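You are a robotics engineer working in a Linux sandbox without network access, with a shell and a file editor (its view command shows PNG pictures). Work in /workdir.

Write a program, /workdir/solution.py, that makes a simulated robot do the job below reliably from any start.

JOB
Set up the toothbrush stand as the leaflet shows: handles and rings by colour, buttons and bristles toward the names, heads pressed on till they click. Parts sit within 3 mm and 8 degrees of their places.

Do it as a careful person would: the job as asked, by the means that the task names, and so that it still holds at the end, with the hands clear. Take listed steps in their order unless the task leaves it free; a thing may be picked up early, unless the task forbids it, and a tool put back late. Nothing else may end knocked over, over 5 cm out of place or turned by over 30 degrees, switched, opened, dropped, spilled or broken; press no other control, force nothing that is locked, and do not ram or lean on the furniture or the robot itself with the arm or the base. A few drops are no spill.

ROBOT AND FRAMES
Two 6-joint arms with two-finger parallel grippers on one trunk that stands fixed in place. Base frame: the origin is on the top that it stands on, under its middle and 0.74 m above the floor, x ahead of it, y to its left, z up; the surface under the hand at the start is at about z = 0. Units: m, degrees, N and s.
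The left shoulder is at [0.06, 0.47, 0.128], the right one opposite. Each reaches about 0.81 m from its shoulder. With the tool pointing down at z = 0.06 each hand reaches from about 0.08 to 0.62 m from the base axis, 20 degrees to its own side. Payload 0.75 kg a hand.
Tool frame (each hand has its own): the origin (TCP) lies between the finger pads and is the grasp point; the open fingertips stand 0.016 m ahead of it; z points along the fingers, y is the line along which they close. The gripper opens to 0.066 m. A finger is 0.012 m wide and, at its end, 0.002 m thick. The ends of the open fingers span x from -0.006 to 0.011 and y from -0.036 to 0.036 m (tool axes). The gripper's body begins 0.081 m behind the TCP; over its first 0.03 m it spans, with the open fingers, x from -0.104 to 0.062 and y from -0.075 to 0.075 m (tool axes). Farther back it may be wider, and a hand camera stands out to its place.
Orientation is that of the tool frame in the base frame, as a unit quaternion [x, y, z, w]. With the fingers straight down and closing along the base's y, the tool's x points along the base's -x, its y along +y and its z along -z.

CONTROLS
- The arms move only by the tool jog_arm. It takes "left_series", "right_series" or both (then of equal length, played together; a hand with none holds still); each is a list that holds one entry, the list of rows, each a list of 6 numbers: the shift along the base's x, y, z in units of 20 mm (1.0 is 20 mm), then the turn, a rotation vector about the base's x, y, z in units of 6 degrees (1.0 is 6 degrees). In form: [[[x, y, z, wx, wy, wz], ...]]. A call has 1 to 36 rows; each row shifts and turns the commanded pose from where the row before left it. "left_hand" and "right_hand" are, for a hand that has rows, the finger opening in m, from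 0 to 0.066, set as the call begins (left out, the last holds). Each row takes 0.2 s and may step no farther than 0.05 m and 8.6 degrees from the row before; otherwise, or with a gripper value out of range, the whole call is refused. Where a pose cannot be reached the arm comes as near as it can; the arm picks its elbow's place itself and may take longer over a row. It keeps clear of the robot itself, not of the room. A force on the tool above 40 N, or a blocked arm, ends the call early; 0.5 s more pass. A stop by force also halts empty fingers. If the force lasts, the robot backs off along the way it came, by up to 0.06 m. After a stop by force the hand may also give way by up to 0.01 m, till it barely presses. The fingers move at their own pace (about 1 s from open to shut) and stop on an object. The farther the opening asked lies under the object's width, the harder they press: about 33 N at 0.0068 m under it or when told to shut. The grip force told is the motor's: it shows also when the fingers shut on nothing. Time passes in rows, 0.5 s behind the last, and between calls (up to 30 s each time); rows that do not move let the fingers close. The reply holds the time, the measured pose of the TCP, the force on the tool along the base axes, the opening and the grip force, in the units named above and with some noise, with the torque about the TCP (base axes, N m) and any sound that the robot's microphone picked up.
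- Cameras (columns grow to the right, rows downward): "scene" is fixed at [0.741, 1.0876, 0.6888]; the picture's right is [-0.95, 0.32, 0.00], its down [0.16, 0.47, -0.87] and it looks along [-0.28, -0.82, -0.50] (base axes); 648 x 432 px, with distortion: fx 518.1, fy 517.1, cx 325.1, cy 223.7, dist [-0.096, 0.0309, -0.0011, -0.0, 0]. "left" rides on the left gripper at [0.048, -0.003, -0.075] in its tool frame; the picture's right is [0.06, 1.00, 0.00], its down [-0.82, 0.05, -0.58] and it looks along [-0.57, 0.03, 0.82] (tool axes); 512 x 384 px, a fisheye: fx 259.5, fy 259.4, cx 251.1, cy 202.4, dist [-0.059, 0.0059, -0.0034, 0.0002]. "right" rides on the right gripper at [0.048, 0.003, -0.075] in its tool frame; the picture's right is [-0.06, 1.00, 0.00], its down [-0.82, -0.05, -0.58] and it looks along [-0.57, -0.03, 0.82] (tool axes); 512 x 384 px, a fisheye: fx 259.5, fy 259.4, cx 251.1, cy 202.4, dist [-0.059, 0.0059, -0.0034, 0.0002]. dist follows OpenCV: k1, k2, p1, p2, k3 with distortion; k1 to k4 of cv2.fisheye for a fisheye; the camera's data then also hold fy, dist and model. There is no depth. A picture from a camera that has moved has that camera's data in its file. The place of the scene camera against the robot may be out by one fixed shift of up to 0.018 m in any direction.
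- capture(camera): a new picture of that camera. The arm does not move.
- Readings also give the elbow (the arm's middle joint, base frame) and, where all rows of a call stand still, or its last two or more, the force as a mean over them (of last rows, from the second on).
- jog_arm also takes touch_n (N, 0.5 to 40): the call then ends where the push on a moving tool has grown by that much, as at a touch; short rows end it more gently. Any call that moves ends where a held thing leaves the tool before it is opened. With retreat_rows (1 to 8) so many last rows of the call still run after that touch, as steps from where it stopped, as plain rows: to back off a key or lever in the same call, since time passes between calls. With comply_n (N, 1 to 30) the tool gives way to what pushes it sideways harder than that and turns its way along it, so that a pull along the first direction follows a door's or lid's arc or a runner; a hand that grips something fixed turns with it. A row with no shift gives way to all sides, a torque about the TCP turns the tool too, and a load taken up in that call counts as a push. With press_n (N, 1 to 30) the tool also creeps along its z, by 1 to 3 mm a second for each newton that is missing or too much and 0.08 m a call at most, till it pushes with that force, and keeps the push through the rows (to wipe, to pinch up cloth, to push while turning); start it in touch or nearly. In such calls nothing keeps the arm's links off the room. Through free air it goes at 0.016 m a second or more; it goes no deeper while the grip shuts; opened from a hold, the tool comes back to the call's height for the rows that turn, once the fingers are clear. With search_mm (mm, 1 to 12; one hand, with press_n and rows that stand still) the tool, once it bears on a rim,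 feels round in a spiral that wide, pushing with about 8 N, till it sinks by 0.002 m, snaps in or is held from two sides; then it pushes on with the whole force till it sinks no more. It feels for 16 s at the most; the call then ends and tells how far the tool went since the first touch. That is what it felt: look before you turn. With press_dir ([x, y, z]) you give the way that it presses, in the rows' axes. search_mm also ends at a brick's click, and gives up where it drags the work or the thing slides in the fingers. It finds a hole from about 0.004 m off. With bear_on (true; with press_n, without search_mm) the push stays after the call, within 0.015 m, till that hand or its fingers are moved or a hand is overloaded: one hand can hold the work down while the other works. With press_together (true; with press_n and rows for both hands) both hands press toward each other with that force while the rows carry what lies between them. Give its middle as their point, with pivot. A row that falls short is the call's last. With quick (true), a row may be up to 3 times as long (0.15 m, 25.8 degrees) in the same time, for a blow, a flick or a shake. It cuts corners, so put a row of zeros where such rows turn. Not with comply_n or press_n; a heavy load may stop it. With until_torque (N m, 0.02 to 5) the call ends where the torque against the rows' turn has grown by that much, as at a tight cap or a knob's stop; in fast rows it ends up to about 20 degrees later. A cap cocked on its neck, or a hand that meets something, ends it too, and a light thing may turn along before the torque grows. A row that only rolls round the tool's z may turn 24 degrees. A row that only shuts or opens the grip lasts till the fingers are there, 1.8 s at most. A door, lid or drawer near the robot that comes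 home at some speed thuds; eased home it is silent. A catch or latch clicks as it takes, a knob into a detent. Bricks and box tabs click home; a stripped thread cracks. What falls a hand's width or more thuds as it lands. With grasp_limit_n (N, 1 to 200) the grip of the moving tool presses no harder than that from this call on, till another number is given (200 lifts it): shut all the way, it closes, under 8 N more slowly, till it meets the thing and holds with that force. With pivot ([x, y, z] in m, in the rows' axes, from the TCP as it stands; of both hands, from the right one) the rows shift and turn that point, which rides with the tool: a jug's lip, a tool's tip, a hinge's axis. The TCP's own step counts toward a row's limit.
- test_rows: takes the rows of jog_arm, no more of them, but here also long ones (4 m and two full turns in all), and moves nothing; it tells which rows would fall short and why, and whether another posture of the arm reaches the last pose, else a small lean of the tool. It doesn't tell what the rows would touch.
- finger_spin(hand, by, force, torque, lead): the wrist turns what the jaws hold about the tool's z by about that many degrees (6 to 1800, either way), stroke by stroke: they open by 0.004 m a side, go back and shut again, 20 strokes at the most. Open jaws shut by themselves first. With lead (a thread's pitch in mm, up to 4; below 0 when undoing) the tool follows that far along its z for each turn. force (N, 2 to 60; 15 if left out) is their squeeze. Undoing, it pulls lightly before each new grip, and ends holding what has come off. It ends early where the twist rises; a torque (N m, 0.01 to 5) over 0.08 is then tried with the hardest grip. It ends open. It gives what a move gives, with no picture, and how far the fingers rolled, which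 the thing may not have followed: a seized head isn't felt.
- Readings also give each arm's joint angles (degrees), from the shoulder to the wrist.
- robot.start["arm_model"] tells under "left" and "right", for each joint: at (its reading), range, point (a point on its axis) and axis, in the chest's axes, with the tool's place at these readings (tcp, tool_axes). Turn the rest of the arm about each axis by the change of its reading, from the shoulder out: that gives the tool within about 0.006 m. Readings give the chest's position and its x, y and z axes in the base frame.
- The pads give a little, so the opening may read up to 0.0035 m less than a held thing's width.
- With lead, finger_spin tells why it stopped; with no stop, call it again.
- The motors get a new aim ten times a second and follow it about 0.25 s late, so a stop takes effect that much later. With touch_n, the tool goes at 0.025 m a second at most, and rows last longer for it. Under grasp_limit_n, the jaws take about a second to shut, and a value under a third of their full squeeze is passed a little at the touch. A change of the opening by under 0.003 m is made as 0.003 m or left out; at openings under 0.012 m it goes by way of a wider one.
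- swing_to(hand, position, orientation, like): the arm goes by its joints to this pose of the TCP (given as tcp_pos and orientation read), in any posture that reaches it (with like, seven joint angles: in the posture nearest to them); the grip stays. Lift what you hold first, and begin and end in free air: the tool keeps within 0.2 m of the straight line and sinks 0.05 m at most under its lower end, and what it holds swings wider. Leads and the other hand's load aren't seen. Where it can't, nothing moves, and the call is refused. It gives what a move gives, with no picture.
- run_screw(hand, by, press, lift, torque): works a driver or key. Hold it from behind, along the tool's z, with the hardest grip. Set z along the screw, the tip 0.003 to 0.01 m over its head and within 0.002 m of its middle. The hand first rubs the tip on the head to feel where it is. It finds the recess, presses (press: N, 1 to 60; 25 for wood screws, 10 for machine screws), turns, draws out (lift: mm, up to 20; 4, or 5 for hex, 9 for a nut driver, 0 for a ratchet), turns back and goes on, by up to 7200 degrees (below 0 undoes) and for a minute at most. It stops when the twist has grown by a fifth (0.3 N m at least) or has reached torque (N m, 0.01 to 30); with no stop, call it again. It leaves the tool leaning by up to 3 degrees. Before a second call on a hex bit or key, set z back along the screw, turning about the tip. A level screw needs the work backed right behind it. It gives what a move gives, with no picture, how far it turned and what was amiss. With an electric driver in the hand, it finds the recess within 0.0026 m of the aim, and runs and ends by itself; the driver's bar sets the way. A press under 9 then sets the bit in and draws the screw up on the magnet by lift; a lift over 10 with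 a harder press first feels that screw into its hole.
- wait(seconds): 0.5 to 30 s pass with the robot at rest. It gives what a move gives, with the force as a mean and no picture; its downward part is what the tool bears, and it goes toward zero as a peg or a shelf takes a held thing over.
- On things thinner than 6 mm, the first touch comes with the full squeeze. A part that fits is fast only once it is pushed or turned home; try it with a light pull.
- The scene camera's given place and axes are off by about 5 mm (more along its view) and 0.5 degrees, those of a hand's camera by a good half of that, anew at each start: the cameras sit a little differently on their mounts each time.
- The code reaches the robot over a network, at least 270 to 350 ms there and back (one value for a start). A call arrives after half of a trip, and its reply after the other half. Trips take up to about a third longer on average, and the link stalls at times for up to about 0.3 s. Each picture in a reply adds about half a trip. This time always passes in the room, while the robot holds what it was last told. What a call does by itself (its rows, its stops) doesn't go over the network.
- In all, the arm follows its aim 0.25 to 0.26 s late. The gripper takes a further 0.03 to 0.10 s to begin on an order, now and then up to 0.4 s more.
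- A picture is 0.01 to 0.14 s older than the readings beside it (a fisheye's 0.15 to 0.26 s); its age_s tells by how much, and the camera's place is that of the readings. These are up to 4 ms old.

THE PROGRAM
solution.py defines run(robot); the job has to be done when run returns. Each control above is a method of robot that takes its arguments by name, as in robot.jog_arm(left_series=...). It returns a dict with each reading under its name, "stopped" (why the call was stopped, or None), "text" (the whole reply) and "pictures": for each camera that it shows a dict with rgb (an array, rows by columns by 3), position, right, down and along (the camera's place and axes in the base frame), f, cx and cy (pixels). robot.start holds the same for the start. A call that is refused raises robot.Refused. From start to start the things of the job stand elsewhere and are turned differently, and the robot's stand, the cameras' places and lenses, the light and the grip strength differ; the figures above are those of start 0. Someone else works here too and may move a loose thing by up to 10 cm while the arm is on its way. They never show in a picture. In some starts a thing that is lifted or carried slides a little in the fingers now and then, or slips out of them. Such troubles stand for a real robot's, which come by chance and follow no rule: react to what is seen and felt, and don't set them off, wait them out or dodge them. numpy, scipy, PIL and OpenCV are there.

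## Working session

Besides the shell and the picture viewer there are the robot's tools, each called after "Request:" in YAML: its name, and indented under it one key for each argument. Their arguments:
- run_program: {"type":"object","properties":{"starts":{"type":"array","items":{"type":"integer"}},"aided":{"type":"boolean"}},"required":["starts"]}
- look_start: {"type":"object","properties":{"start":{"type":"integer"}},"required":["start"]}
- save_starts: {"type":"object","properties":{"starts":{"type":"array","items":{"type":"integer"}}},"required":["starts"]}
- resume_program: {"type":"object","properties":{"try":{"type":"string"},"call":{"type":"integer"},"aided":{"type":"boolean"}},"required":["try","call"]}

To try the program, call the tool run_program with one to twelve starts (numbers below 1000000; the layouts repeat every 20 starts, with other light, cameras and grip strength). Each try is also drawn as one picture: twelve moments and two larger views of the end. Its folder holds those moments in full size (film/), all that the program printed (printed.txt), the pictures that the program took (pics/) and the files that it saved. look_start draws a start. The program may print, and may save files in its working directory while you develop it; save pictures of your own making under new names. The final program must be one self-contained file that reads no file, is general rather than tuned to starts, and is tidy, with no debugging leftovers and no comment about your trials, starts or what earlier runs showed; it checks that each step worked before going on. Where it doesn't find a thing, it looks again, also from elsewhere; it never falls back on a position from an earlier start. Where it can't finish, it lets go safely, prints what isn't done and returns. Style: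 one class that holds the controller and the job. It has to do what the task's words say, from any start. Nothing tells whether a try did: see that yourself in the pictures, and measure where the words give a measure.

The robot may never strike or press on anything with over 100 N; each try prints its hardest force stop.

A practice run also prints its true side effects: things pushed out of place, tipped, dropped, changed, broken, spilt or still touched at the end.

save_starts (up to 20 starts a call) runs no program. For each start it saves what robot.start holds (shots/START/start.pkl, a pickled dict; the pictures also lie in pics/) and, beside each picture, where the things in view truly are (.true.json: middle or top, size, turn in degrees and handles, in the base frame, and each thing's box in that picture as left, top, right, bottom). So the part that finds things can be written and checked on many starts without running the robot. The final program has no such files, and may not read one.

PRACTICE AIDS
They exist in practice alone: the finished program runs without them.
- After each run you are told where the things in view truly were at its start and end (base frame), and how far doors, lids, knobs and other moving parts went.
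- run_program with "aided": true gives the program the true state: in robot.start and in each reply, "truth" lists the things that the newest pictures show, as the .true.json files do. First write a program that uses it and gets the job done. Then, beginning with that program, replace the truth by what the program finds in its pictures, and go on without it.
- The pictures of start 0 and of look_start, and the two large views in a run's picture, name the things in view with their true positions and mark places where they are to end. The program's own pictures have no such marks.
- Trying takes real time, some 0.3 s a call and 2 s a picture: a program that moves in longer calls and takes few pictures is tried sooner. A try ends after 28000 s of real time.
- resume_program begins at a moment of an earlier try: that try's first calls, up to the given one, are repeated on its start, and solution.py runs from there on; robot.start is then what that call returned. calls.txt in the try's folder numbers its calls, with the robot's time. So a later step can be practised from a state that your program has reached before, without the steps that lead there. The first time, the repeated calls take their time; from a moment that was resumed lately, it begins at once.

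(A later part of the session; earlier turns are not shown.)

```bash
    def go_to_posture(self, hand, goal):
        path = self.route(hand, goal)
        keep = np.unique(np.r_[np.arange(1, len(path), 2), len(path) - 2, len(path) - 1].clip(0))
        self.follow(hand, path[keep], rest=3)

    def fingers(self, hand, opening, force=200):
        self.send(hand, [], rest=6, grasp_limit_n=force, **{hand + '_hand': float(np.clip(opening, 0, OPEN))})
E
cat > dev/aid.py <<'E'


# ================= development only =================
import pickle, sys, time
np.set_printoptions(precision=4, suppress=True, linewidth=170)
class Tap:
    def __init__(s, robot):
        s.r = robot; s.start = robot.start; s.Refused = robot.Refused; s.log = []; s.truth = {}; s.note(robot.start); s.tag = ''
    def note(s, r):
        s.last_truth = r.get('truth', [])
    def __getattr__(s, name):
        def f(**kw):
            r = getattr(s.r, name)(**kw); s.log.append((name, kw, r, s.tag))
            if 'truth' in r: s.note(r)
            if name == 'jog_arm':
                extra = [l for l in r['text'].split('\n') if not l.startswith(('clock', 'left_', 'right_', 'chest', 'left joints allow', 'right joints allow', 'stops so far'))]
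                if extra: LOG('   TEXT', len(s.log), extra)
            return r
        return f
_logf = open('trace.txt', 'w')
def LOG(*a):
    print(*a, file=_logf, flush=True)
KIND = {'stand': 'stand', 'handle block': 'block', 'peg board': 'board', 'leaflet': 'leaflet', 'brush handle': 'handle', 'marker ring': 'ring', 'brush head': 'head', 'rinse cup': 'cup'}
def kind_of(t):
    return next((v for k, v in KIND.items() if t['name'].endswith(k)), None)
def from_truth(job, truth):
    for t in truth:
        k = kind_of(t)
        if not k: continue
        c = np.array(t['centre']); c[2] = t['foot_top_z'][0]; T = upright(c, t['yaw'] * DEG)
        if k == 'head': T = T @ pose([0, 0.0025, 0])
        job.new_thing(k, T, [.0005, .0005, .0001, .001, .001, .006], t['name'].split()[0] if k in ('handle', 'ring') else None)
    kinds = [t.kind for t in job.things]
    if 'block' not in kinds:
        H = [t for t in job.things if t.kind == 'handle']; P = np.array([t.T[:3, 3] for t in H]); d = np.linalg.svd(P - P.mean(0))[2][0]
        job.new_thing('block', upright(P.mean(0) * [1, 1, 0], np.arctan2(d[1], d[0]) + np.pi / 2), [.002] * 6)
    if 'board' not in kinds:
        H = [t for t in job.things if t.kind == 'head']; P = np.array([t.T[:3, 3] for t in H])
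        job.new_thing('board', upright(P.mean(0) * [1, 1, 0], yaw_of(H[0].T)) @ pose([-0.028, 0, 0]), [.002] * 6)
def tr(job, name, near=None):
    L = [t for t in job.robot.last_truth if name in t['name']]
    if near is not None: L = sorted(L, key=lambda t: np.linalg.norm(np.array(t['centre']) - near))[:1]
    return [(t['centre'], t['yaw'], t['tilt'], t['foot_top_z']) for t in L]
E
cat > dev/exp1.py <<'E'
def get(job, kind, colour=None): return next(t for t in job.things if t.kind == kind and (colour is None or t.colour == colour))
def see_stand(job, v):
    st = get(job, 'stand'); S = job.seeming_slope(v, st); prior = S @ job.covariance @ S.T
    starts = [None] if np.trace(prior[:3, :3]) < .003 ** 2 else [np.r_[x, y, 0, 0, 0, 0] for x in np.arange(-.024, .025, .008) for y in np.arange(-.024, .025, .008)]
    F = [f for f in (job.fit(v, st, st.T, prior, s) for s in starts) if f]
    if not F: return
    f = max(F, key=lambda f: f.count); ok = f.support > .7 and f.count > 60 and job.absorb(v, st, f, 80)
    LOG('stand', v.name, f.count, round(f.support, 2), f.nudge * [1e3, 1e3, 1e3, 57, 57, 57], ok and round(f.odds))
def snap(job, h, tag, stand=True):
    job.robot.tag = tag; v = job.capture(h)
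    if h != 'scene' and stand: see_stand(job, v)
    job.shots.append(dict(tag=tag, cam=h, n=len(job.robot.log), image=v.image.astype(np.uint8), T=v.T, focal=v.focal, centre=v.centre, dist=v.dist, fisheye=v.fisheye, tool=job.tool(h) if h != 'scene' else None, opening=job.arms[h].opening if h != 'scene' else None, truth=job.robot.last_truth, things=[(t.name, job.where(t)) for t in job.things]))
    return v
def park(job, h): job.go_to_posture(h, np.array([0, -35, 95, 0, 90, 0]) * DEG)
def calibrate(job, h):
    v = job.new_view(h, job.robot.start['pictures'][h]) if job.arms[h].pictured is None and False else job.capture(h)
    LOG('fingers', job.fit_fingers(v), job.arms[h].error[MOUNT])
    c = get(job, 'stand').T[:3, 3]; az = np.arctan2(*(c - SHOULDER[h])[1::-1])
    for da, pitch, back, z in ((0, 10, .1, .2), (40, 25, .08, .16), (-40, 25, .08, .16), (0, 45, .12, .13), (80, 0, .03, .14), (-80, 0, .03, .14), (0, -10, 0, .12)):
        R = hand_axes(az + da * DEG, pitch * DEG); T = pose(c - back * about(2, az + da * DEG)[:, 0] + z * UP, R); q = backward(h, T)
        if job.ease(q) < 0 or job.clearance(h, q, OPEN)[0] < .03: continue
        job.travel(h, T); v = snap(job, h, 'cal'); job.fit_fingers(v)
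    LOG(h, job.arms[h].error[OFFSETS] / DEG, job.arms[h].error[MOUNT])
def grasp_pose(az, pitch, height, depth):
    R = hand_axes(az, pitch); return pose(height * UP - R @ (PAD - depth * UP), R)
def say(job, h, what, T=None):
    r = job.reading
    LOG(len(job.robot.log), what, 'miss' if T is not None else '', (gap(T, job.tool(h)) * [1e3, 1e3, 1e3, 57, 57, 57]).round(1) if T is not None else '', 'F', r[h + '_ft_force'], 'w', r[h + '_gripper_width'], r[h + '_finger_force'])
def choose(job, h, thing, goal, height, depth, opening, pitches, azs=None, free=False, hover=.04):
    best = None
    for pitch in pitches:
        for az in (np.arange(0, 360, 15) if azs is None else azs):
            G = grasp_pose(az * DEG, pitch * DEG, height, depth)
            q = backward(h, np.array([thing.T @ G, shifted(thing.T @ G, hover * UP)]))
            if job.ease(q).min() < 0: continue
            c0 = job.clearance(h, q, opening, skip=[thing], apart=True).min()
            for spin in (np.arange(0, 360, 30) if free else [0]):
                g = goal @ upright([0, 0, 0], spin * DEG); q2 = backward(h, np.array([g @ G, shifted(g @ G, hover * UP)]))
                if job.ease(q2).min() < 0: continue
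                c = min(c0, job.clearance(h, q2, opening, skip=[thing], apart=True).min())
                s = min(c, .012) * 100 - abs(pitch - pitches[0]) / 60 - abs(q2[0, 5]) * .1 - abs(q[0, 5]) * .05
                if c > .002 and (best is None or s > best[0]): best = (s, G, g, az, pitch, c)
    LOG('chosen', thing.name, best and best[3:]); return best[1:3]
def pick(job, h, thing, G, opening, hover=.04, lift=.04, force=200):
    job.fingers(h, opening); T = thing.T @ G
    job.travel(h, shifted(T, hover * UP)); job.settle(h, shifted(T, hover * UP), tries=2); snap(job, h, 'above ' + thing.name, False)
    job.line(h, T); say(job, h, 'down', T); job.settle(h, T); say(job, h, 'settled', T); snap(job, h, 'at ' + thing.name, False)
    job.fingers(h, 0, force); say(job, h, 'shut', T); snap(job, h, 'shut ' + thing.name, False); LOG(tr(job, thing.name if thing.colour is None else thing.colour, thing.T[:3, 3]))
    job.reset(thing, inverse(job.tool(h)) @ thing.T, [.0005] * 3 + [.01] * 3, h); job.arms[h].load = thing
    for k in (.005, .01, .02, lift):
        job.line(h, shifted(T, k * UP), touching=True); say(job, h, 'lift %g' % k, shifted(T, k * UP))
    snap(job, h, 'lifted ' + thing.name, False); LOG(tr(job, thing.name if thing.colour is None else thing.colour, job.where(thing)[:3, 3]), job.where(thing)[:3, 3])
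def let_go(job, h, thing, opening, up=.05):
    T = job.where(thing); job.fingers(h, opening); job.reset(thing, T, [.001] * 3 + [.02] * 3); job.arms[h].load = None
    job.line(h, shifted(job.tool(h), up * UP), touching=True)
def lower(job, h, thing, goal, heights, name, pic=()):
    for z in heights:
        T = shifted(goal, z * UP) @ inverse(thing.T); job.line(h, T, step=.002, touching=True); say(job, h, 'lower %g' % z, T)
        if z in pic: snap(job, h, 'lower ' + thing.name); LOG(tr(job, name, job.where(thing)[:3, 3]), job.where(thing)[:3, 3])
def hover_at(job, h, thing, goal, z, name):
    job.travel(h, shifted(goal, (z + .012) * UP) @ inverse(thing.T)); snap(job, h, 'over ' + thing.name)
    for _ in range(2):
        T = shifted(goal, z * UP) @ inverse(thing.T); job.settle(h, T, thing.T[:3, 3]); say(job, h, 'hover', T); snap(job, h, 'hover ' + thing.name)
    LOG(tr(job, name, job.where(thing)[:3, 3]), job.where(thing)[:3, 3], goal[:3, 3])
def run(robot):
    robot = Tap(robot); job = ToothbrushJob(robot); job.shots = []; from_truth(job, robot.start['truth'])
    try:
        st = get(job, 'stand'); hh = 'right' if get(job, 'handle').T[1, 3] < 0 else 'left'; oh = HANDS[hh == 'left']
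        park(job, 'left'); park(job, 'right'); snap(job, 'scene', 'scene')
        calibrate(job, hh)
        for i, pitches in ((3, [0, 15, 30]), (1, [30, 45])):
            th = get(job, 'handle', COLOURS[i]); goal = st.T @ pose([HOLE_X[i], 0, HOLE_FLOOR]); nm = COLOURS[i] + ' brush'
            G, goal = choose(job, hh, th, goal, .088, .004, .05, pitches)
            pick(job, hh, th, G, .05, hover=.06)
            hover_at(job, hh, th, goal, .028, nm)
            lower(job, hh, th, goal, [.025, .022, .019, .014, .008, .003, 0, -.003], nm, (.019, -.003))
            let_go(job, hh, th, .05, .06); snap(job, hh, 'placed'); LOG(tr(job, nm), goal[:3, 3]); job.reset(th, goal, [.0005] * 3 + [.01] * 3)
        park(job, hh); calibrate(job, oh); h = oh
        for i, pitches in ((3, [0, 15, 30]), (1, [30, 45])):
            th = get(job, 'ring', COLOURS[i]); goal = st.T @ pose([HOLE_X[i], 0, HOLE_FLOOR + SHOULDER_Z]); nm = COLOURS[i] + ' marker'
            G, goal = choose(job, h, th, goal, .005, .004 if pitches[0] == 0 else .002, .032, pitches, free=True)
            pick(job, h, th, G, .032)
            hover_at(job, h, th, goal, .034, nm)
            lower(job, h, th, goal, [.028, .02, .013, .010, .007, .004, .001, -.002], nm, (.02, .01, -.002))
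            let_go(job, h, th, .032); snap(job, h, 'placed'); LOG(tr(job, nm), goal[:3, 3]); job.reset(th, goal, [.0005] * 3 + [.01] * 3)
        heads = sorted([t for t in job.things if t.kind == 'head'], key=lambda t: -t.T[0, 3])
        for th, i, pitches, height in ((heads[0], 3, [0, 15, 30], .066), (heads[1], 1, [45, 30], .025)):
            goal = st.T @ pose([HOLE_X[i], 0, HOLE_FLOOR + HEAD_SEAT]); nm = 'fresh'
            G, goal = choose(job, h, th, goal, height, .004, .036, pitches, azs=[90, 270] if height > .05 else None)
            pick(job, h, th, G, .036, hover=.05)
            hover_at(job, h, th, goal, .026, nm)
            lower(job, h, th, goal, [.022, .019, .016, .012, .008, .004, .001, -.002, -.005, -.009, -.014, -.02, -.026], nm, (.016, .001, -.026))
            job.line(h, job.tool(h), touching=True)
            let_go(job, h, th, .036, .06); snap(job, h, 'placed'); LOG(tr(job, nm, goal[:3, 3]), goal[:3, 3]); job.reset(th, goal, [.0005] * 3 + [.01] * 3)
    except Exception:
        import traceback; LOG(traceback.format_exc()); print(traceback.format_exc()[-600:])
    pickle.dump(dict(shots=job.shots), open('log.pkl', 'wb'))
E
cat src/10_base.py src/20_shapes.py src/30_filter.py src/50_motion.py dev/aid.py dev/exp1.py > solution.py
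grep -h -o '"name": "peg board"[^}]*' shots/3/pics/000_scene.true.json; python3 -c "import ast;ast.parse(open('solution.py').read())"
```

```text
"name": "peg board", "centre": [0.15, -0.305, 0.014], "size": [0.11, 0.25, 0.028], "yaw": -90.0, "tilt": 0, "foot_top_z": [0.0, 0.028], "box": [300, 194, 406, 258]
```

```bash
cd /workdir && ls -la . src dev runs && wc -l src/* dev/*.py && cat src/10_base.py
```

```text
.:
total 92
drwxr-xr-x  8 agent agent  4096 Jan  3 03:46 .
drwxr-xr-x 22 root  root   4096 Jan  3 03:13 ..
drwxr-xr-x  2 agent agent  4096 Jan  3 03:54 dev
drwxr-xr-x  2 agent agent  4096 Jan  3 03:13 pics
drwxr-xr-x  7 agent agent  4096 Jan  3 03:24 runs
drwxr-xr-x 22 agent agent  4096 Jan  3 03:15 shots
-rw-r--r--  1 agent agent 54693 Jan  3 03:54 solution.py
drwxr-xr-x  2 agent agent  4096 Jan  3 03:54 src
drwxr-xr-x  3 agent agent  4096 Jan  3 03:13 start0

dev:
total 68
drwxr-xr-x 2 agent agent 4096 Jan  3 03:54 .
drwxr-xr-x 8 agent agent 4096 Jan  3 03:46 ..
-rw-r--r-- 1 agent agent 2412 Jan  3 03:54 aid.py
-rw-r--r-- 1 agent agent  677 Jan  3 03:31 cal1.py
-rw-r--r-- 1 agent agent 2589 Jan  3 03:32 cal2.py
-rw-r--r-- 1 agent agent 8208 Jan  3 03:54 exp1.py
-rw-r--r-- 1 agent agent 2981 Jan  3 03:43 fing.py
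-rw-r--r-- 1 agent agent 3016 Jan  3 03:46 g13.py
-rw-r--r-- 1 agent agent 4446 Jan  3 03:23 geo.py
-rw-r--r-- 1 agent agent  686 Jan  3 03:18 kin0.py
-rw-r--r-- 1 agent agent 1834 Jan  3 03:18 lib0.py
-rw-r--r-- 1 agent agent 1058 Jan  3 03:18 mont.py
-rw-r--r-- 1 agent agent 1364 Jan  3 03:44 srv.py
-rw-r--r-- 1 agent agent 4019 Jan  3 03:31 standfit.py

runs:
total 28
drwxr-xr-x 7 agent agent 4096 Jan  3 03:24 .
drwxr-xr-x 8 agent agent 4096 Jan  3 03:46 ..
drwxr-xr-x 4 agent agent 4096 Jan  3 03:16 002_start8
drwxr-xr-x 4 agent agent 4096 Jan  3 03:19 003_start13
drwxr-xr-x 4 agent agent 4096 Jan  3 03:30 004_start10
drwxr-xr-x 4 agent agent 4096 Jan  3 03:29 004_start11
drwxr-xr-x 4 agent agent 4096 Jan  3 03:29 004_start17

src:
total 56
drwxr-xr-x 2 agent agent  4096 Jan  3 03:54 .
drwxr-xr-x 8 agent agent  4096 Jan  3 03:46 ..
-rw-r--r-- 1 agent agent  8088 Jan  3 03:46 10_base.py
-rw-r--r-- 1 agent agent 10030 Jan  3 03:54 20_shapes.py
-rw-r--r-- 1 agent agent 16220 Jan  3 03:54 30_filter.py
-rw-r--r-- 1 agent agent  9735 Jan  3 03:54 50_motion.py
  223 src/10_base.py
  192 src/20_shapes.py
  313 src/30_filter.py
  185 src/50_motion.py
   43 dev/aid.py
   14 dev/cal1.py
   45 dev/cal2.py
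   97 dev/exp1.py
   47 dev/fing.py
   47 dev/g13.py
   81 dev/geo.py
   13 dev/kin0.py
   36 dev/lib0.py
   19 dev/mont.py
   19 dev/srv.py
   70 dev/standfit.py
 1444 total
"""Sets up the family toothbrush stand: handles, rings, heads and cup, in the leaflet's order."""
from types import SimpleNamespace as Record

import cv2
import numpy as np
from scipy import ndimage
from scipy.spatial.transform import Rotation

DEG = np.pi / 180
UP = np.array([0.0, 0.0, 1.0])
HANDS = ('left', 'right')


class Setback(Exception):
    """A step did not work out and may be tried anew."""


# ---------------------------------------------------------------- poses

def unit(v):
    return v / np.maximum(np.linalg.norm(v, axis=-1, keepdims=True), 1e-12)


def turn(w):
    """Rotation matrix of a rotation vector."""
    return cv2.Rodrigues(np.asarray(w, float))[0]


def turn_of(R):
    """Rotation vector of a rotation matrix."""
    return Rotation.from_matrix(R).as_rotvec()


def about(axis, angle):
    """Rotation matrices about a coordinate axis, for one angle or many."""
    angle = np.asarray(angle, float)
    i, j = (axis + 1) % 3, (axis + 2) % 3
    R = np.zeros(angle.shape + (3, 3))
    R[..., axis, axis] = 1
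    R[..., i, i] = R[..., j, j] = np.cos(angle)
    R[..., j, i] = np.sin(angle)
    R[..., i, j] = -R[..., j, i]
    return R


def pose(p=(0, 0, 0), R=np.eye(3)):
    """Homogeneous matrices of places and rotations."""
    p, R = np.asarray(p, float), np.asarray(R, float)
    T = np.zeros(np.broadcast_shapes(p.shape[:-1], R.shape[:-2]) + (4, 4))
    T[..., :3, :3], T[..., :3, 3], T[..., 3, 3] = R, p, 1
    return T


def inverse(T):
    R = np.swapaxes(T[..., :3, :3], -1, -2)
    return pose(-(R @ T[..., :3, 3:])[..., 0], R)


def carry(T, points):
    return np.asarray(points, float) @ np.swapaxes(T[..., :3, :3], -1, -2) + (
        T[..., None, :3, 3] if T.ndim > 2 else T[:3, 3])


def shifted(T, d):
    T = T.copy()
    T[..., :3, 3] += d
    return T


def nudged(T, d):
    """The pose shifted by d[:3] and turned about its own origin by d[3:]."""
    return pose(T[:3, 3] + d[:3], turn(d[3:]) @ T[:3, :3])


def gap(A, B):
    """The nudge that takes pose A to pose B."""
    return np.r_[B[:3, 3] - A[:3, 3], turn_of(B[:3, :3] @ A[:3, :3].T)]


def upright(p, yaw=0.0):
    return pose(p, about(2, yaw))


def yaw_of(T):
    return np.arctan2(T[1, 0] - T[0, 1], T[0, 0] + T[1, 1])


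def tilt_of(T):
    return np.arccos(np.clip(T[2, 2], -1, 1))


def wrap(a):
    return (a + np.pi) % (2 * np.pi) - np.pi


def hand_axes(heading, pitch):
    """Tool axes with the fingers down, leant by pitch toward heading; the camera looks that way."""
    return about(2, heading) @ about(1, np.pi - np.asarray(pitch))


# ---------------------------------------------------------------- the arms

SHOULDER = {'left': np.array([0.06, 0.47, 0.128]), 'right': np.array([0.06, -0.47, 0.128])}
JOINT_SIGNS = {'left': np.array([-1, 1, 1, -1, 1, -1]), 'right': np.ones(6)}
JOINT_RANGE = np.array([[-175, -104, 2, -175, -105, -175], [175, 70, 178, 175, 126, 175]]) * DEG
UPPER_ARM = np.array([0.05955, 0.0, 0.3])
FOREARM = 0.3
WRIST = 0.1998


def chain(hand, q):
    """Tool pose, elbow, wrist and the six joint axes at joint angles q (one set or many)."""
    q = np.asarray(q, float)
    waist = about(2, q[..., 0])
    elbow = SHOULDER[hand] + waist @ about(1, q[..., 1]) @ UPPER_ARM
    forearm = waist @ about(1, q[..., 1] + q[..., 2])
    wrist = elbow + FOREARM * forearm[..., 2]
    rolled = forearm @ about(2, q[..., 3])
    R = rolled @ about(1, q[..., 4]) @ about(2, q[..., 5])
    axes = np.stack([waist[..., 2], waist[..., 1], waist[..., 1],
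                     forearm[..., 2], rolled[..., 1], R[..., 2]], -2)
    return pose(wrist + WRIST * R[..., 2], R), elbow, wrist, axes


def forward(hand, q):
    return chain(hand, q)[0]


def jacobian(hand, q):
    T, elbow, wrist, axes = chain(hand, q)
    pivots = np.array([SHOULDER[hand], SHOULDER[hand], elbow, wrist, wrist, wrist])
    return np.vstack([np.cross(axes, T[:3, 3] - pivots).T, axes.T])


def backward(hand, T, bend=1):
    """Joint angles for tool poses, with the wrist bent to the given side; NaN beyond reach."""
    w = T[..., :3, 3] - WRIST * T[..., :3, 2] - SHOULDER[hand]
    upper, offset = np.linalg.norm(UPPER_ARM), np.arctan2(UPPER_ARM[0], UPPER_ARM[2])
    d = np.linalg.norm(w, axis=-1)
    d = np.where((d < upper + FOREARM) & (d > 0.02), d, np.nan)
    waist = np.arctan2(w[..., 1], w[..., 0])
    shoulder = (np.arctan2(np.hypot(w[..., 0], w[..., 1]), w[..., 2]) - offset
                - np.arccos((upper ** 2 + d * d - FOREARM ** 2) / (2 * upper * d)))
    elbow = offset + np.pi - np.arccos((upper ** 2 + FOREARM ** 2 - d * d) / (2 * upper * FOREARM))
    M = np.swapaxes(about(2, waist) @ about(1, shoulder + elbow), -1, -2) @ T[..., :3, :3]
    return np.stack([waist, shoulder, elbow,
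                     np.arctan2(bend * M[..., 1, 2], bend * M[..., 0, 2]),
                     bend * np.arccos(np.clip(M[..., 2, 2], -1, 1)),
                     np.arctan2(bend * M[..., 2, 1], -bend * M[..., 2, 0])], -1)


def joints_near(hand, T, q, firmness=1e-4):
    """Joint angles that reach pose T from the posture q; damped where the arm is singular."""
    weight = np.array([1, 1, 1, 0.15, 0.15, 0.15])
    for _ in range(5):
        J = jacobian(hand, q) * weight[:, None]
        miss = gap(forward(hand, q), T) * weight
        q = q + np.linalg.solve(J.T @ J + firmness ** 2 * np.eye(6), J.T @ miss)
    return q


def weight_torque(hand, q):
    """The torque of the arm's own weight about each joint."""
    T, elbow, wrist, axes = chain(hand, q)
    base = SHOULDER[hand]
    masses = np.array([0.79, 0.32, 0.41, 0.115, 0.9])
    centres = np.array([base + 0.65 * (elbow - base), elbow + 0.35 * (wrist - elbow),
                        elbow + 0.85 * (wrist - elbow), wrist + 0.045 * T[:3, 2],
                        wrist + T[:3, :3] @ [-0.012, 0, 0.085]])
    borne = np.triu(np.ones((6, 5)), -1) * masses
    pivots = np.array([base, base, elbow, wrist, wrist, wrist])
    moments = borne @ centres - borne.sum(1)[:, None] * pivots
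    return (axes * np.cross(moments, -9.81 * UP)).sum(1)


# ---------------------------------------------------------------- cameras

def pixels(view, X):
    """Pixels of points given in the camera's axes."""
    X = np.asarray(X, float)
    k = view.dist
    if view.fisheye:
        r = np.maximum(np.hypot(X[..., 0], X[..., 1]), 1e-12)
        t = np.minimum(np.arctan2(r, X[..., 2]), 1.5)
        s = t * t
        m = X[..., :2] * (t * (1 + s * (k[0] + s * (k[1] + s * (k[2] + s * k[3])))) / r)[..., None]
    else:
        m = np.clip(X[..., :2] / np.maximum(X[..., 2:], 1e-3), -1.5, 1.5)
        x, y = m[..., 0], m[..., 1]
        s = x * x + y * y
        m = m * (1 + s * (k[0] + s * (k[1] + s * k[4])))[..., None] + np.stack(
            [2 * k[2] * x * y + k[3] * (s + 2 * x * x), k[2] * (s + 2 * y * y) + 2 * k[3] * x * y], -1)
    return m * view.focal + view.centre


def project(view, points):
    return pixels(view, carry(inverse(view.T), points))


def rays(view, uv):
    """Directions, in base axes, in which these pixels look."""
    goal = (np.asarray(uv, float) - view.centre) / view.focal
    m = goal.copy()
    for _ in range(8):
        t = np.maximum(np.linalg.norm(m, axis=-1, keepdims=True), 1e-9)
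        X = np.concatenate([m * np.sin(t) / t, np.cos(t)] if view.fisheye else [m, np.ones_like(t)], -1)
        m += goal - (pixels(view, X) - view.centre) / view.focal
    return unit(X) @ view.T[:3, :3].T


def on_level(view, uv, z):
    """Where the rays of these pixels meet the level z."""
    d, eye = rays(view, uv), view.T[:3, 3]
    return eye + d * ((z - eye[2]) / np.minimum(d[..., 2], -1e-3))[..., None]


def sample(image, uv):
    """Bilinear samples of an image at pixels of any array shape; zero outside."""
    flat = np.asarray(uv, np.float32).reshape(-1, 2)
    grid = np.zeros((-(-max(len(flat), 1) // 512) * 512, 2), np.float32)
    grid[:len(flat)] = flat
    found = cv2.remap(image, grid.reshape(-1, 512, 2), None, cv2.INTER_LINEAR)
    return found.reshape((len(grid),) + image.shape[2:])[:len(flat)].reshape(np.shape(uv)[:-1] + image.shape[2:])
```

```bash
cd /workdir && cat src/20_shapes.py
```

```text
# ---------------------------------------------------------------- the parts
# A part's frame has its origin in the middle of its foot and z along its axis.
# Buttons, bristles and the names on the stand face its -y.

COLOURS = ('teal', 'blue', 'pink', 'yellow')
HOLE_X = np.array([-0.125, -0.070, -0.015, 0.040, 0.112])
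HOLE_RADIUS = np.array([0.0144, 0.0144, 0.0144, 0.0144, 0.0244])
HOLE_FLOOR = 0.006
SLABS = {'stand': np.array([0.32, 0.08, 0.03]), 'block': np.array([0.056, 0.25, 0.024]),
         'board': np.array([0.10, 0.24, 0.012])}
SHOULDER_Z = 0.120
SHAFT_TOP = 0.150
RING_HEIGHT = 0.008
HEAD_SEAT = 0.129

# Profiles (radius, height) of the round parts, walked with the material on the left.
PROFILES = {
    'handle': np.array([[0, 0], [0.0137, 0], [0.0137, 0.100], [0.0097, SHOULDER_Z], [0.0047, SHOULDER_Z],
                        [0.0047, 0.1285], [0.0018, 0.129], [0.0018, SHAFT_TOP], [0, SHAFT_TOP]]),
    'ring': np.array([[0.0052, 0], [0.009, 0], [0.009, RING_HEIGHT], [0.0052, RING_HEIGHT], [0.0052, 0]]),
    'head': np.array([[0, 0], [0.0065, 0], [0.0035, 0.04], [0.003, 0.056], [0, 0.056]]),
    'cup': np.array([[0, 0], [0.0235, 0], [0.027, 0.075], [0.025, 0.075], [0.022, 0.004], [0, 0.004]]),
}

# Edges of a finger that stand out in the hand camera; y counts outward from half the opening.
FINGER_EDGES = np.array([[[7.0, 0, 15.5], [-0.3, 0, 15.5]], [[-2.3, 0.2, 13.5], [-25.1, 6.6, -48.6]],
                         [[9.0, 3.6, 11.9], [16.4, 19.9, -25.5]]]) / 1000
FINGER_HULLS = [np.array(hull) / 1000 for hull in (
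    [[8.3, 0, 15.5], [-1.6, 0, 15.5], [8.3, 2, 15.5], [-30, 7.5, -60], [19, 26, -39], [19, 6, -42], [-20, 35, -60]],
    [[19, 6, -42], [29, 7, -50], [29, 24, -50], [19, 30, -40], [29, 7, -60], [29, 40, -66], [-22, 8, -64],
     [-22, 8, -80], [29, 7, -80], [29, 45, -80]])]
PAD = np.array([0.0033, 0.0, 0.0155])


def stroke(a, b, step):
    """Points about a step apart along a straight edge, with its direction."""
    a, b = np.asarray(a, float), np.asarray(b, float)
    n = int(np.clip(np.linalg.norm(b - a) / step, 2, 40))
    return a + (b - a) * ((np.arange(n) + 0.5) / n)[:, None], np.tile(unit(b - a), (n, 1))


def hoop(radius, z, step):
    """Points about a step apart round a circle on the z axis, with their radial directions."""
    n = int(np.clip(2 * np.pi * radius / step, 10, 48))
    a = (np.arange(n) + 0.5) * 2 * np.pi / n
    radial = np.c_[np.cos(a), np.sin(a), 0 * a]
    return radius * radial + z * UP, radial


def gather(pieces):
    """Joins (points, directions, outward directions, kind of edge) into one outline."""
    if not pieces:
        return np.zeros((0, 3)), np.zeros((0, 3)), np.zeros((0, 3)), np.zeros(0)
    return tuple(np.concatenate([np.broadcast_to(p[i], p[0].shape if i < 3 else len(p[0])) for p in pieces])
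                 for i in range(4))


def inside_profile(profile, points):
    """Whether points lie within the round part with this profile."""
    r, z = np.hypot(points[..., 0], points[..., 1]), points[..., 2]
    inside = np.zeros(r.shape, bool)
    for (r0, z0), (r1, z1) in zip(profile[:-1], profile[1:]):
        if z0 != z1:
            inside ^= ((z0 > z) != (z1 > z)) & (r < r0 + (z - z0) * (r1 - r0) / (z1 - z0))
    return inside


def round_outline(profile, eye, step, creases=()):
    """The outline of a round part seen from eye: kind 1 for its silhouette, 0 for a crease."""
    edge = np.diff(profile, axis=0)
    normals = unit(np.c_[edge[:, 1], -edge[:, 0]])
    distance, bearing = max(np.hypot(eye[0], eye[1]), 1e-6), np.arctan2(eye[1], eye[0])
    pieces = []
    for i, (nr, nz) in enumerate(normals):
        (r0, z0), (r1, z1) = profile[i], profile[i + 1]
        grazing = (nr * r0 - nz * (eye[2] - z0)) / (nr * distance) if nr > 0.5 else 2
        for side in (-1, 1) if abs(grazing) < 0.97 else ():
            radial = about(2, bearing + side * np.arccos(grazing))[:, 0]
            pieces.append(stroke(r0 * radial + z0 * UP, r1 * radial + z1 * UP, step) + (nr * radial + nz * UP, 1))
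        if r0 == 0:
            continue
        points, radial = hoop(r0, z0, step)
        faces = [n[0] * radial + n[1] * UP for n in (normals[i - 1], normals[i])]
        seen = [(face * unit(eye - points)).sum(1) > 0 for face in faces]
        convex = edge[i - 1, 0] * edge[i, 1] - edge[i - 1, 1] * edge[i, 0] > 0
        for kind, keep in ((1, (seen[0] != seen[1]) & convex), (0, seen[0] & seen[1] & (i in creases))):
            pieces.append((points[keep], np.cross(UP, radial[keep]), (faces[0] + faces[1])[keep], kind))
    points, along, outward, kinds = gather(pieces)
    sight = points[:, None] + unit(eye - points)[:, None] * np.geomspace(0.0008, 0.12, 16)[:, None]
    clear = ~inside_profile(profile, sight + 0.0002 * unit(outward)[:, None]).any(1)
    return points[clear], along[clear], outward[clear], kinds[clear]


def slab_outline(kind, eye, step):
    """The edges of a slab's top that show against the table, and the rims of the stand's holes."""
    size = SLABS[kind]
    corners = np.array([[-1, -1], [1, -1], [1, 1], [-1, 1]]) * size[:2] / 2
    pieces = []
    for a, b in zip(corners, np.roll(corners, -1, 0)):
        outward = np.r_[unit(a + b), 0]
        facing = outward @ (eye - np.r_[a, 0]) > 0
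        z = 0 if facing and kind != 'stand' else size[2]
        pieces.append(stroke(np.r_[a, z], np.r_[b, z], step) + (outward, 0 if facing and kind == 'stand' else 1))
    for x, radius in zip(HOLE_X, HOLE_RADIUS) if kind == 'stand' else ():
        points, radial = hoop(radius, size[2], step)
        pieces.append((points + [x, 0, 0], np.cross(UP, radial), -radial, 2))
    return gather(pieces)


def finger_outline(opening):
    pieces = []
    for side in (-1, 1):
        for (a, b), step, outward in zip(FINGER_EDGES, (0.001, 0.0025, 0.002), (UP, (-1, -1, 0), (1, 1, 0))):
            ends = (np.array([a, b]) + [0, opening / 2, 0]) * [1, side, 1]
            pieces.append(stroke(ends[0], ends[1], step) + (np.array(outward) * [1, side, 1], 3))
    return gather(pieces)


def outline(kind, eye, step):
    if kind in SLABS:
        return slab_outline(kind, eye, step)
    return round_outline(PROFILES[kind], eye, step, {'handle': (4,), 'ring': (3,), 'cup': (3,)}.get(kind, ()))


def find_edges(image, uv, normals, reach, polarity):
    """How far along each normal the best edge lies, and how strong it is."""
    t = np.arange(-reach - 1.5, reach + 1.51, 0.5)
    across = normals[:, None, None] * t[:, None, None]
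    beside = normals[:, None, None, ::-1] * [-1, 1] * np.array([-1, 0, 1])[:, None]
    slope = 2 * ndimage.gaussian_filter1d(sample(image, uv[:, None, None] + across + beside).mean(2),
                                          1.3, axis=1, order=1, mode='nearest')
    strength = np.linalg.norm(slope, axis=2) * (slope.sum(2) * polarity[:, None] >= 0)
    peak = np.zeros(strength.shape, bool)
    peak[:, 2:-2] = (strength[:, 2:-2] >= strength[:, 1:-3]) & (strength[:, 2:-2] > strength[:, 3:-1])
    i = np.argmax(np.sqrt(strength) * peak * np.exp(-0.5 * (t / reach) ** 2), 1).clip(1, len(t) - 2)
    k = np.arange(len(uv))
    a, b, c = strength[k, i - 1], strength[k, i], strength[k, i + 1]
    return t[i] + np.clip(0.25 * (a - c) / np.minimum(a - 2 * b + c, -1e-6), -0.5, 0.5), b * peak[k, i]


def lever(arm):
    """How a nudge about one point shows at another, arm away."""
    M = np.eye(6)
    M[:3, 3:] = np.cross(arm, np.eye(3))
    return M


# ---------------------------------------------------------------- bulk, for keeping clear

FINGER_BALLS = np.array([[0.4, 2, 13.5, 2], [6.2, 2, 13.5, 2], [-1, 3.5, 7, 3], [6.8, 3.5, 7, 3],
                         [-3, 6, -2, 4.5], [7, 6, -2, 4.5], [-5.5, 9.5, -14, 6.5], [7, 9.5, -14, 6.5],
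                         [-9, 13.5, -28, 9], [8, 13.5, -28, 9], [-12, 18, -44, 12], [11, 18, -44, 12],
                         [-14, 22, -62, 16], [14, 22, -60, 16]]) / 1000
BODY_BALLS = np.array([[x, y, -97, 20] for x in (-10, 10) for y in (-57, -30, 0, 30, 57)] + [
    [46, 0, -88, 20], [-82, 0, -106, 29], [-46, 0, -120, 22], [0, 0, -135, 36], [0, 0, -168, 35],
    [0, 0, -200, 36]]) / 1000
PART_BALLS = {'handle': [[0, 0, z, 14] for z in range(14, 115, 16)] + [[0, 0, 128, 6], [0, 0, 138, 3], [0, 0, 147, 3]],
              'ring': [[4.5 * np.cos(a), 4.5 * np.sin(a), 4, 5] for a in np.arange(6) * np.pi / 3],
              'head': [[0, 0, 6, 6.5], [0, 0, 17, 6], [0, 0, 28, 5], [0, 0, 38, 4], [0, 0, 47, 4],
                       [0, -3, 61, 9], [0, -3, 72, 9]],
              'cup': [[x, y, z, 14] for z in (14, 38, 62) for x, y in ((13, 0), (-13, 0), (0, 13), (0, -13),
                                                                      (9, 9), (-9, 9), (9, -9), (-9, -9))]}
PART_BALLS = {kind: np.array(balls) / 1000 for kind, balls in PART_BALLS.items()}
LEAFLET = np.array([[-0.21, -0.0965, 0], [0.21, -0.0965, 0], [0.21, 0.045, 0.265], [-0.21, 0.045, 0.265]])
POST_BALLS = np.array([[0, 0, 0.02, 0.047], [0, 0, 0.06, 0.042]] + [
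    [-0.13 * t, 0, 0.07 + 0.53 * t, 0.026] for t in np.linspace(0.05, 1, 20)] + [[-0.1, 0, 0.8, 0.15]])


def tool_balls(opening):
    finger = FINGER_BALLS + [0, opening / 2, 0, 0]
    return np.vstack([finger, finger * [1, -1, 1, 1], BODY_BALLS])


def arm_balls(hand, q):
    """Centres of the balls (35 mm in radius) along the upper arm and the forearm."""
    _, elbow, wrist, _ = chain(hand, q)
    t = np.linspace(0, 1, 7)[:, None]
    upper = SHOULDER[hand] + (elbow - SHOULDER[hand])[..., None, :] * t[2:]
    return np.concatenate([upper, elbow[..., None, :] + (wrist - elbow)[..., None, :] * t[1:-1]], -2)


def box_distance(points, T, half):
    d = np.abs(carry(inverse(T), points)) - half
    return np.linalg.norm(np.maximum(d, 0), axis=-1) + np.minimum(d.max(-1), 0)


def ball_distance(points, balls):
    flat = points.reshape(-1, 3)
    square = (flat * flat).sum(1)[:, None] - 2 * flat @ balls[:, :3].T + (balls[:, :3] ** 2).sum(1)
    return (np.sqrt(np.maximum(square, 0)) - balls[:, 3]).min(1).reshape(points.shape[:-1])
```

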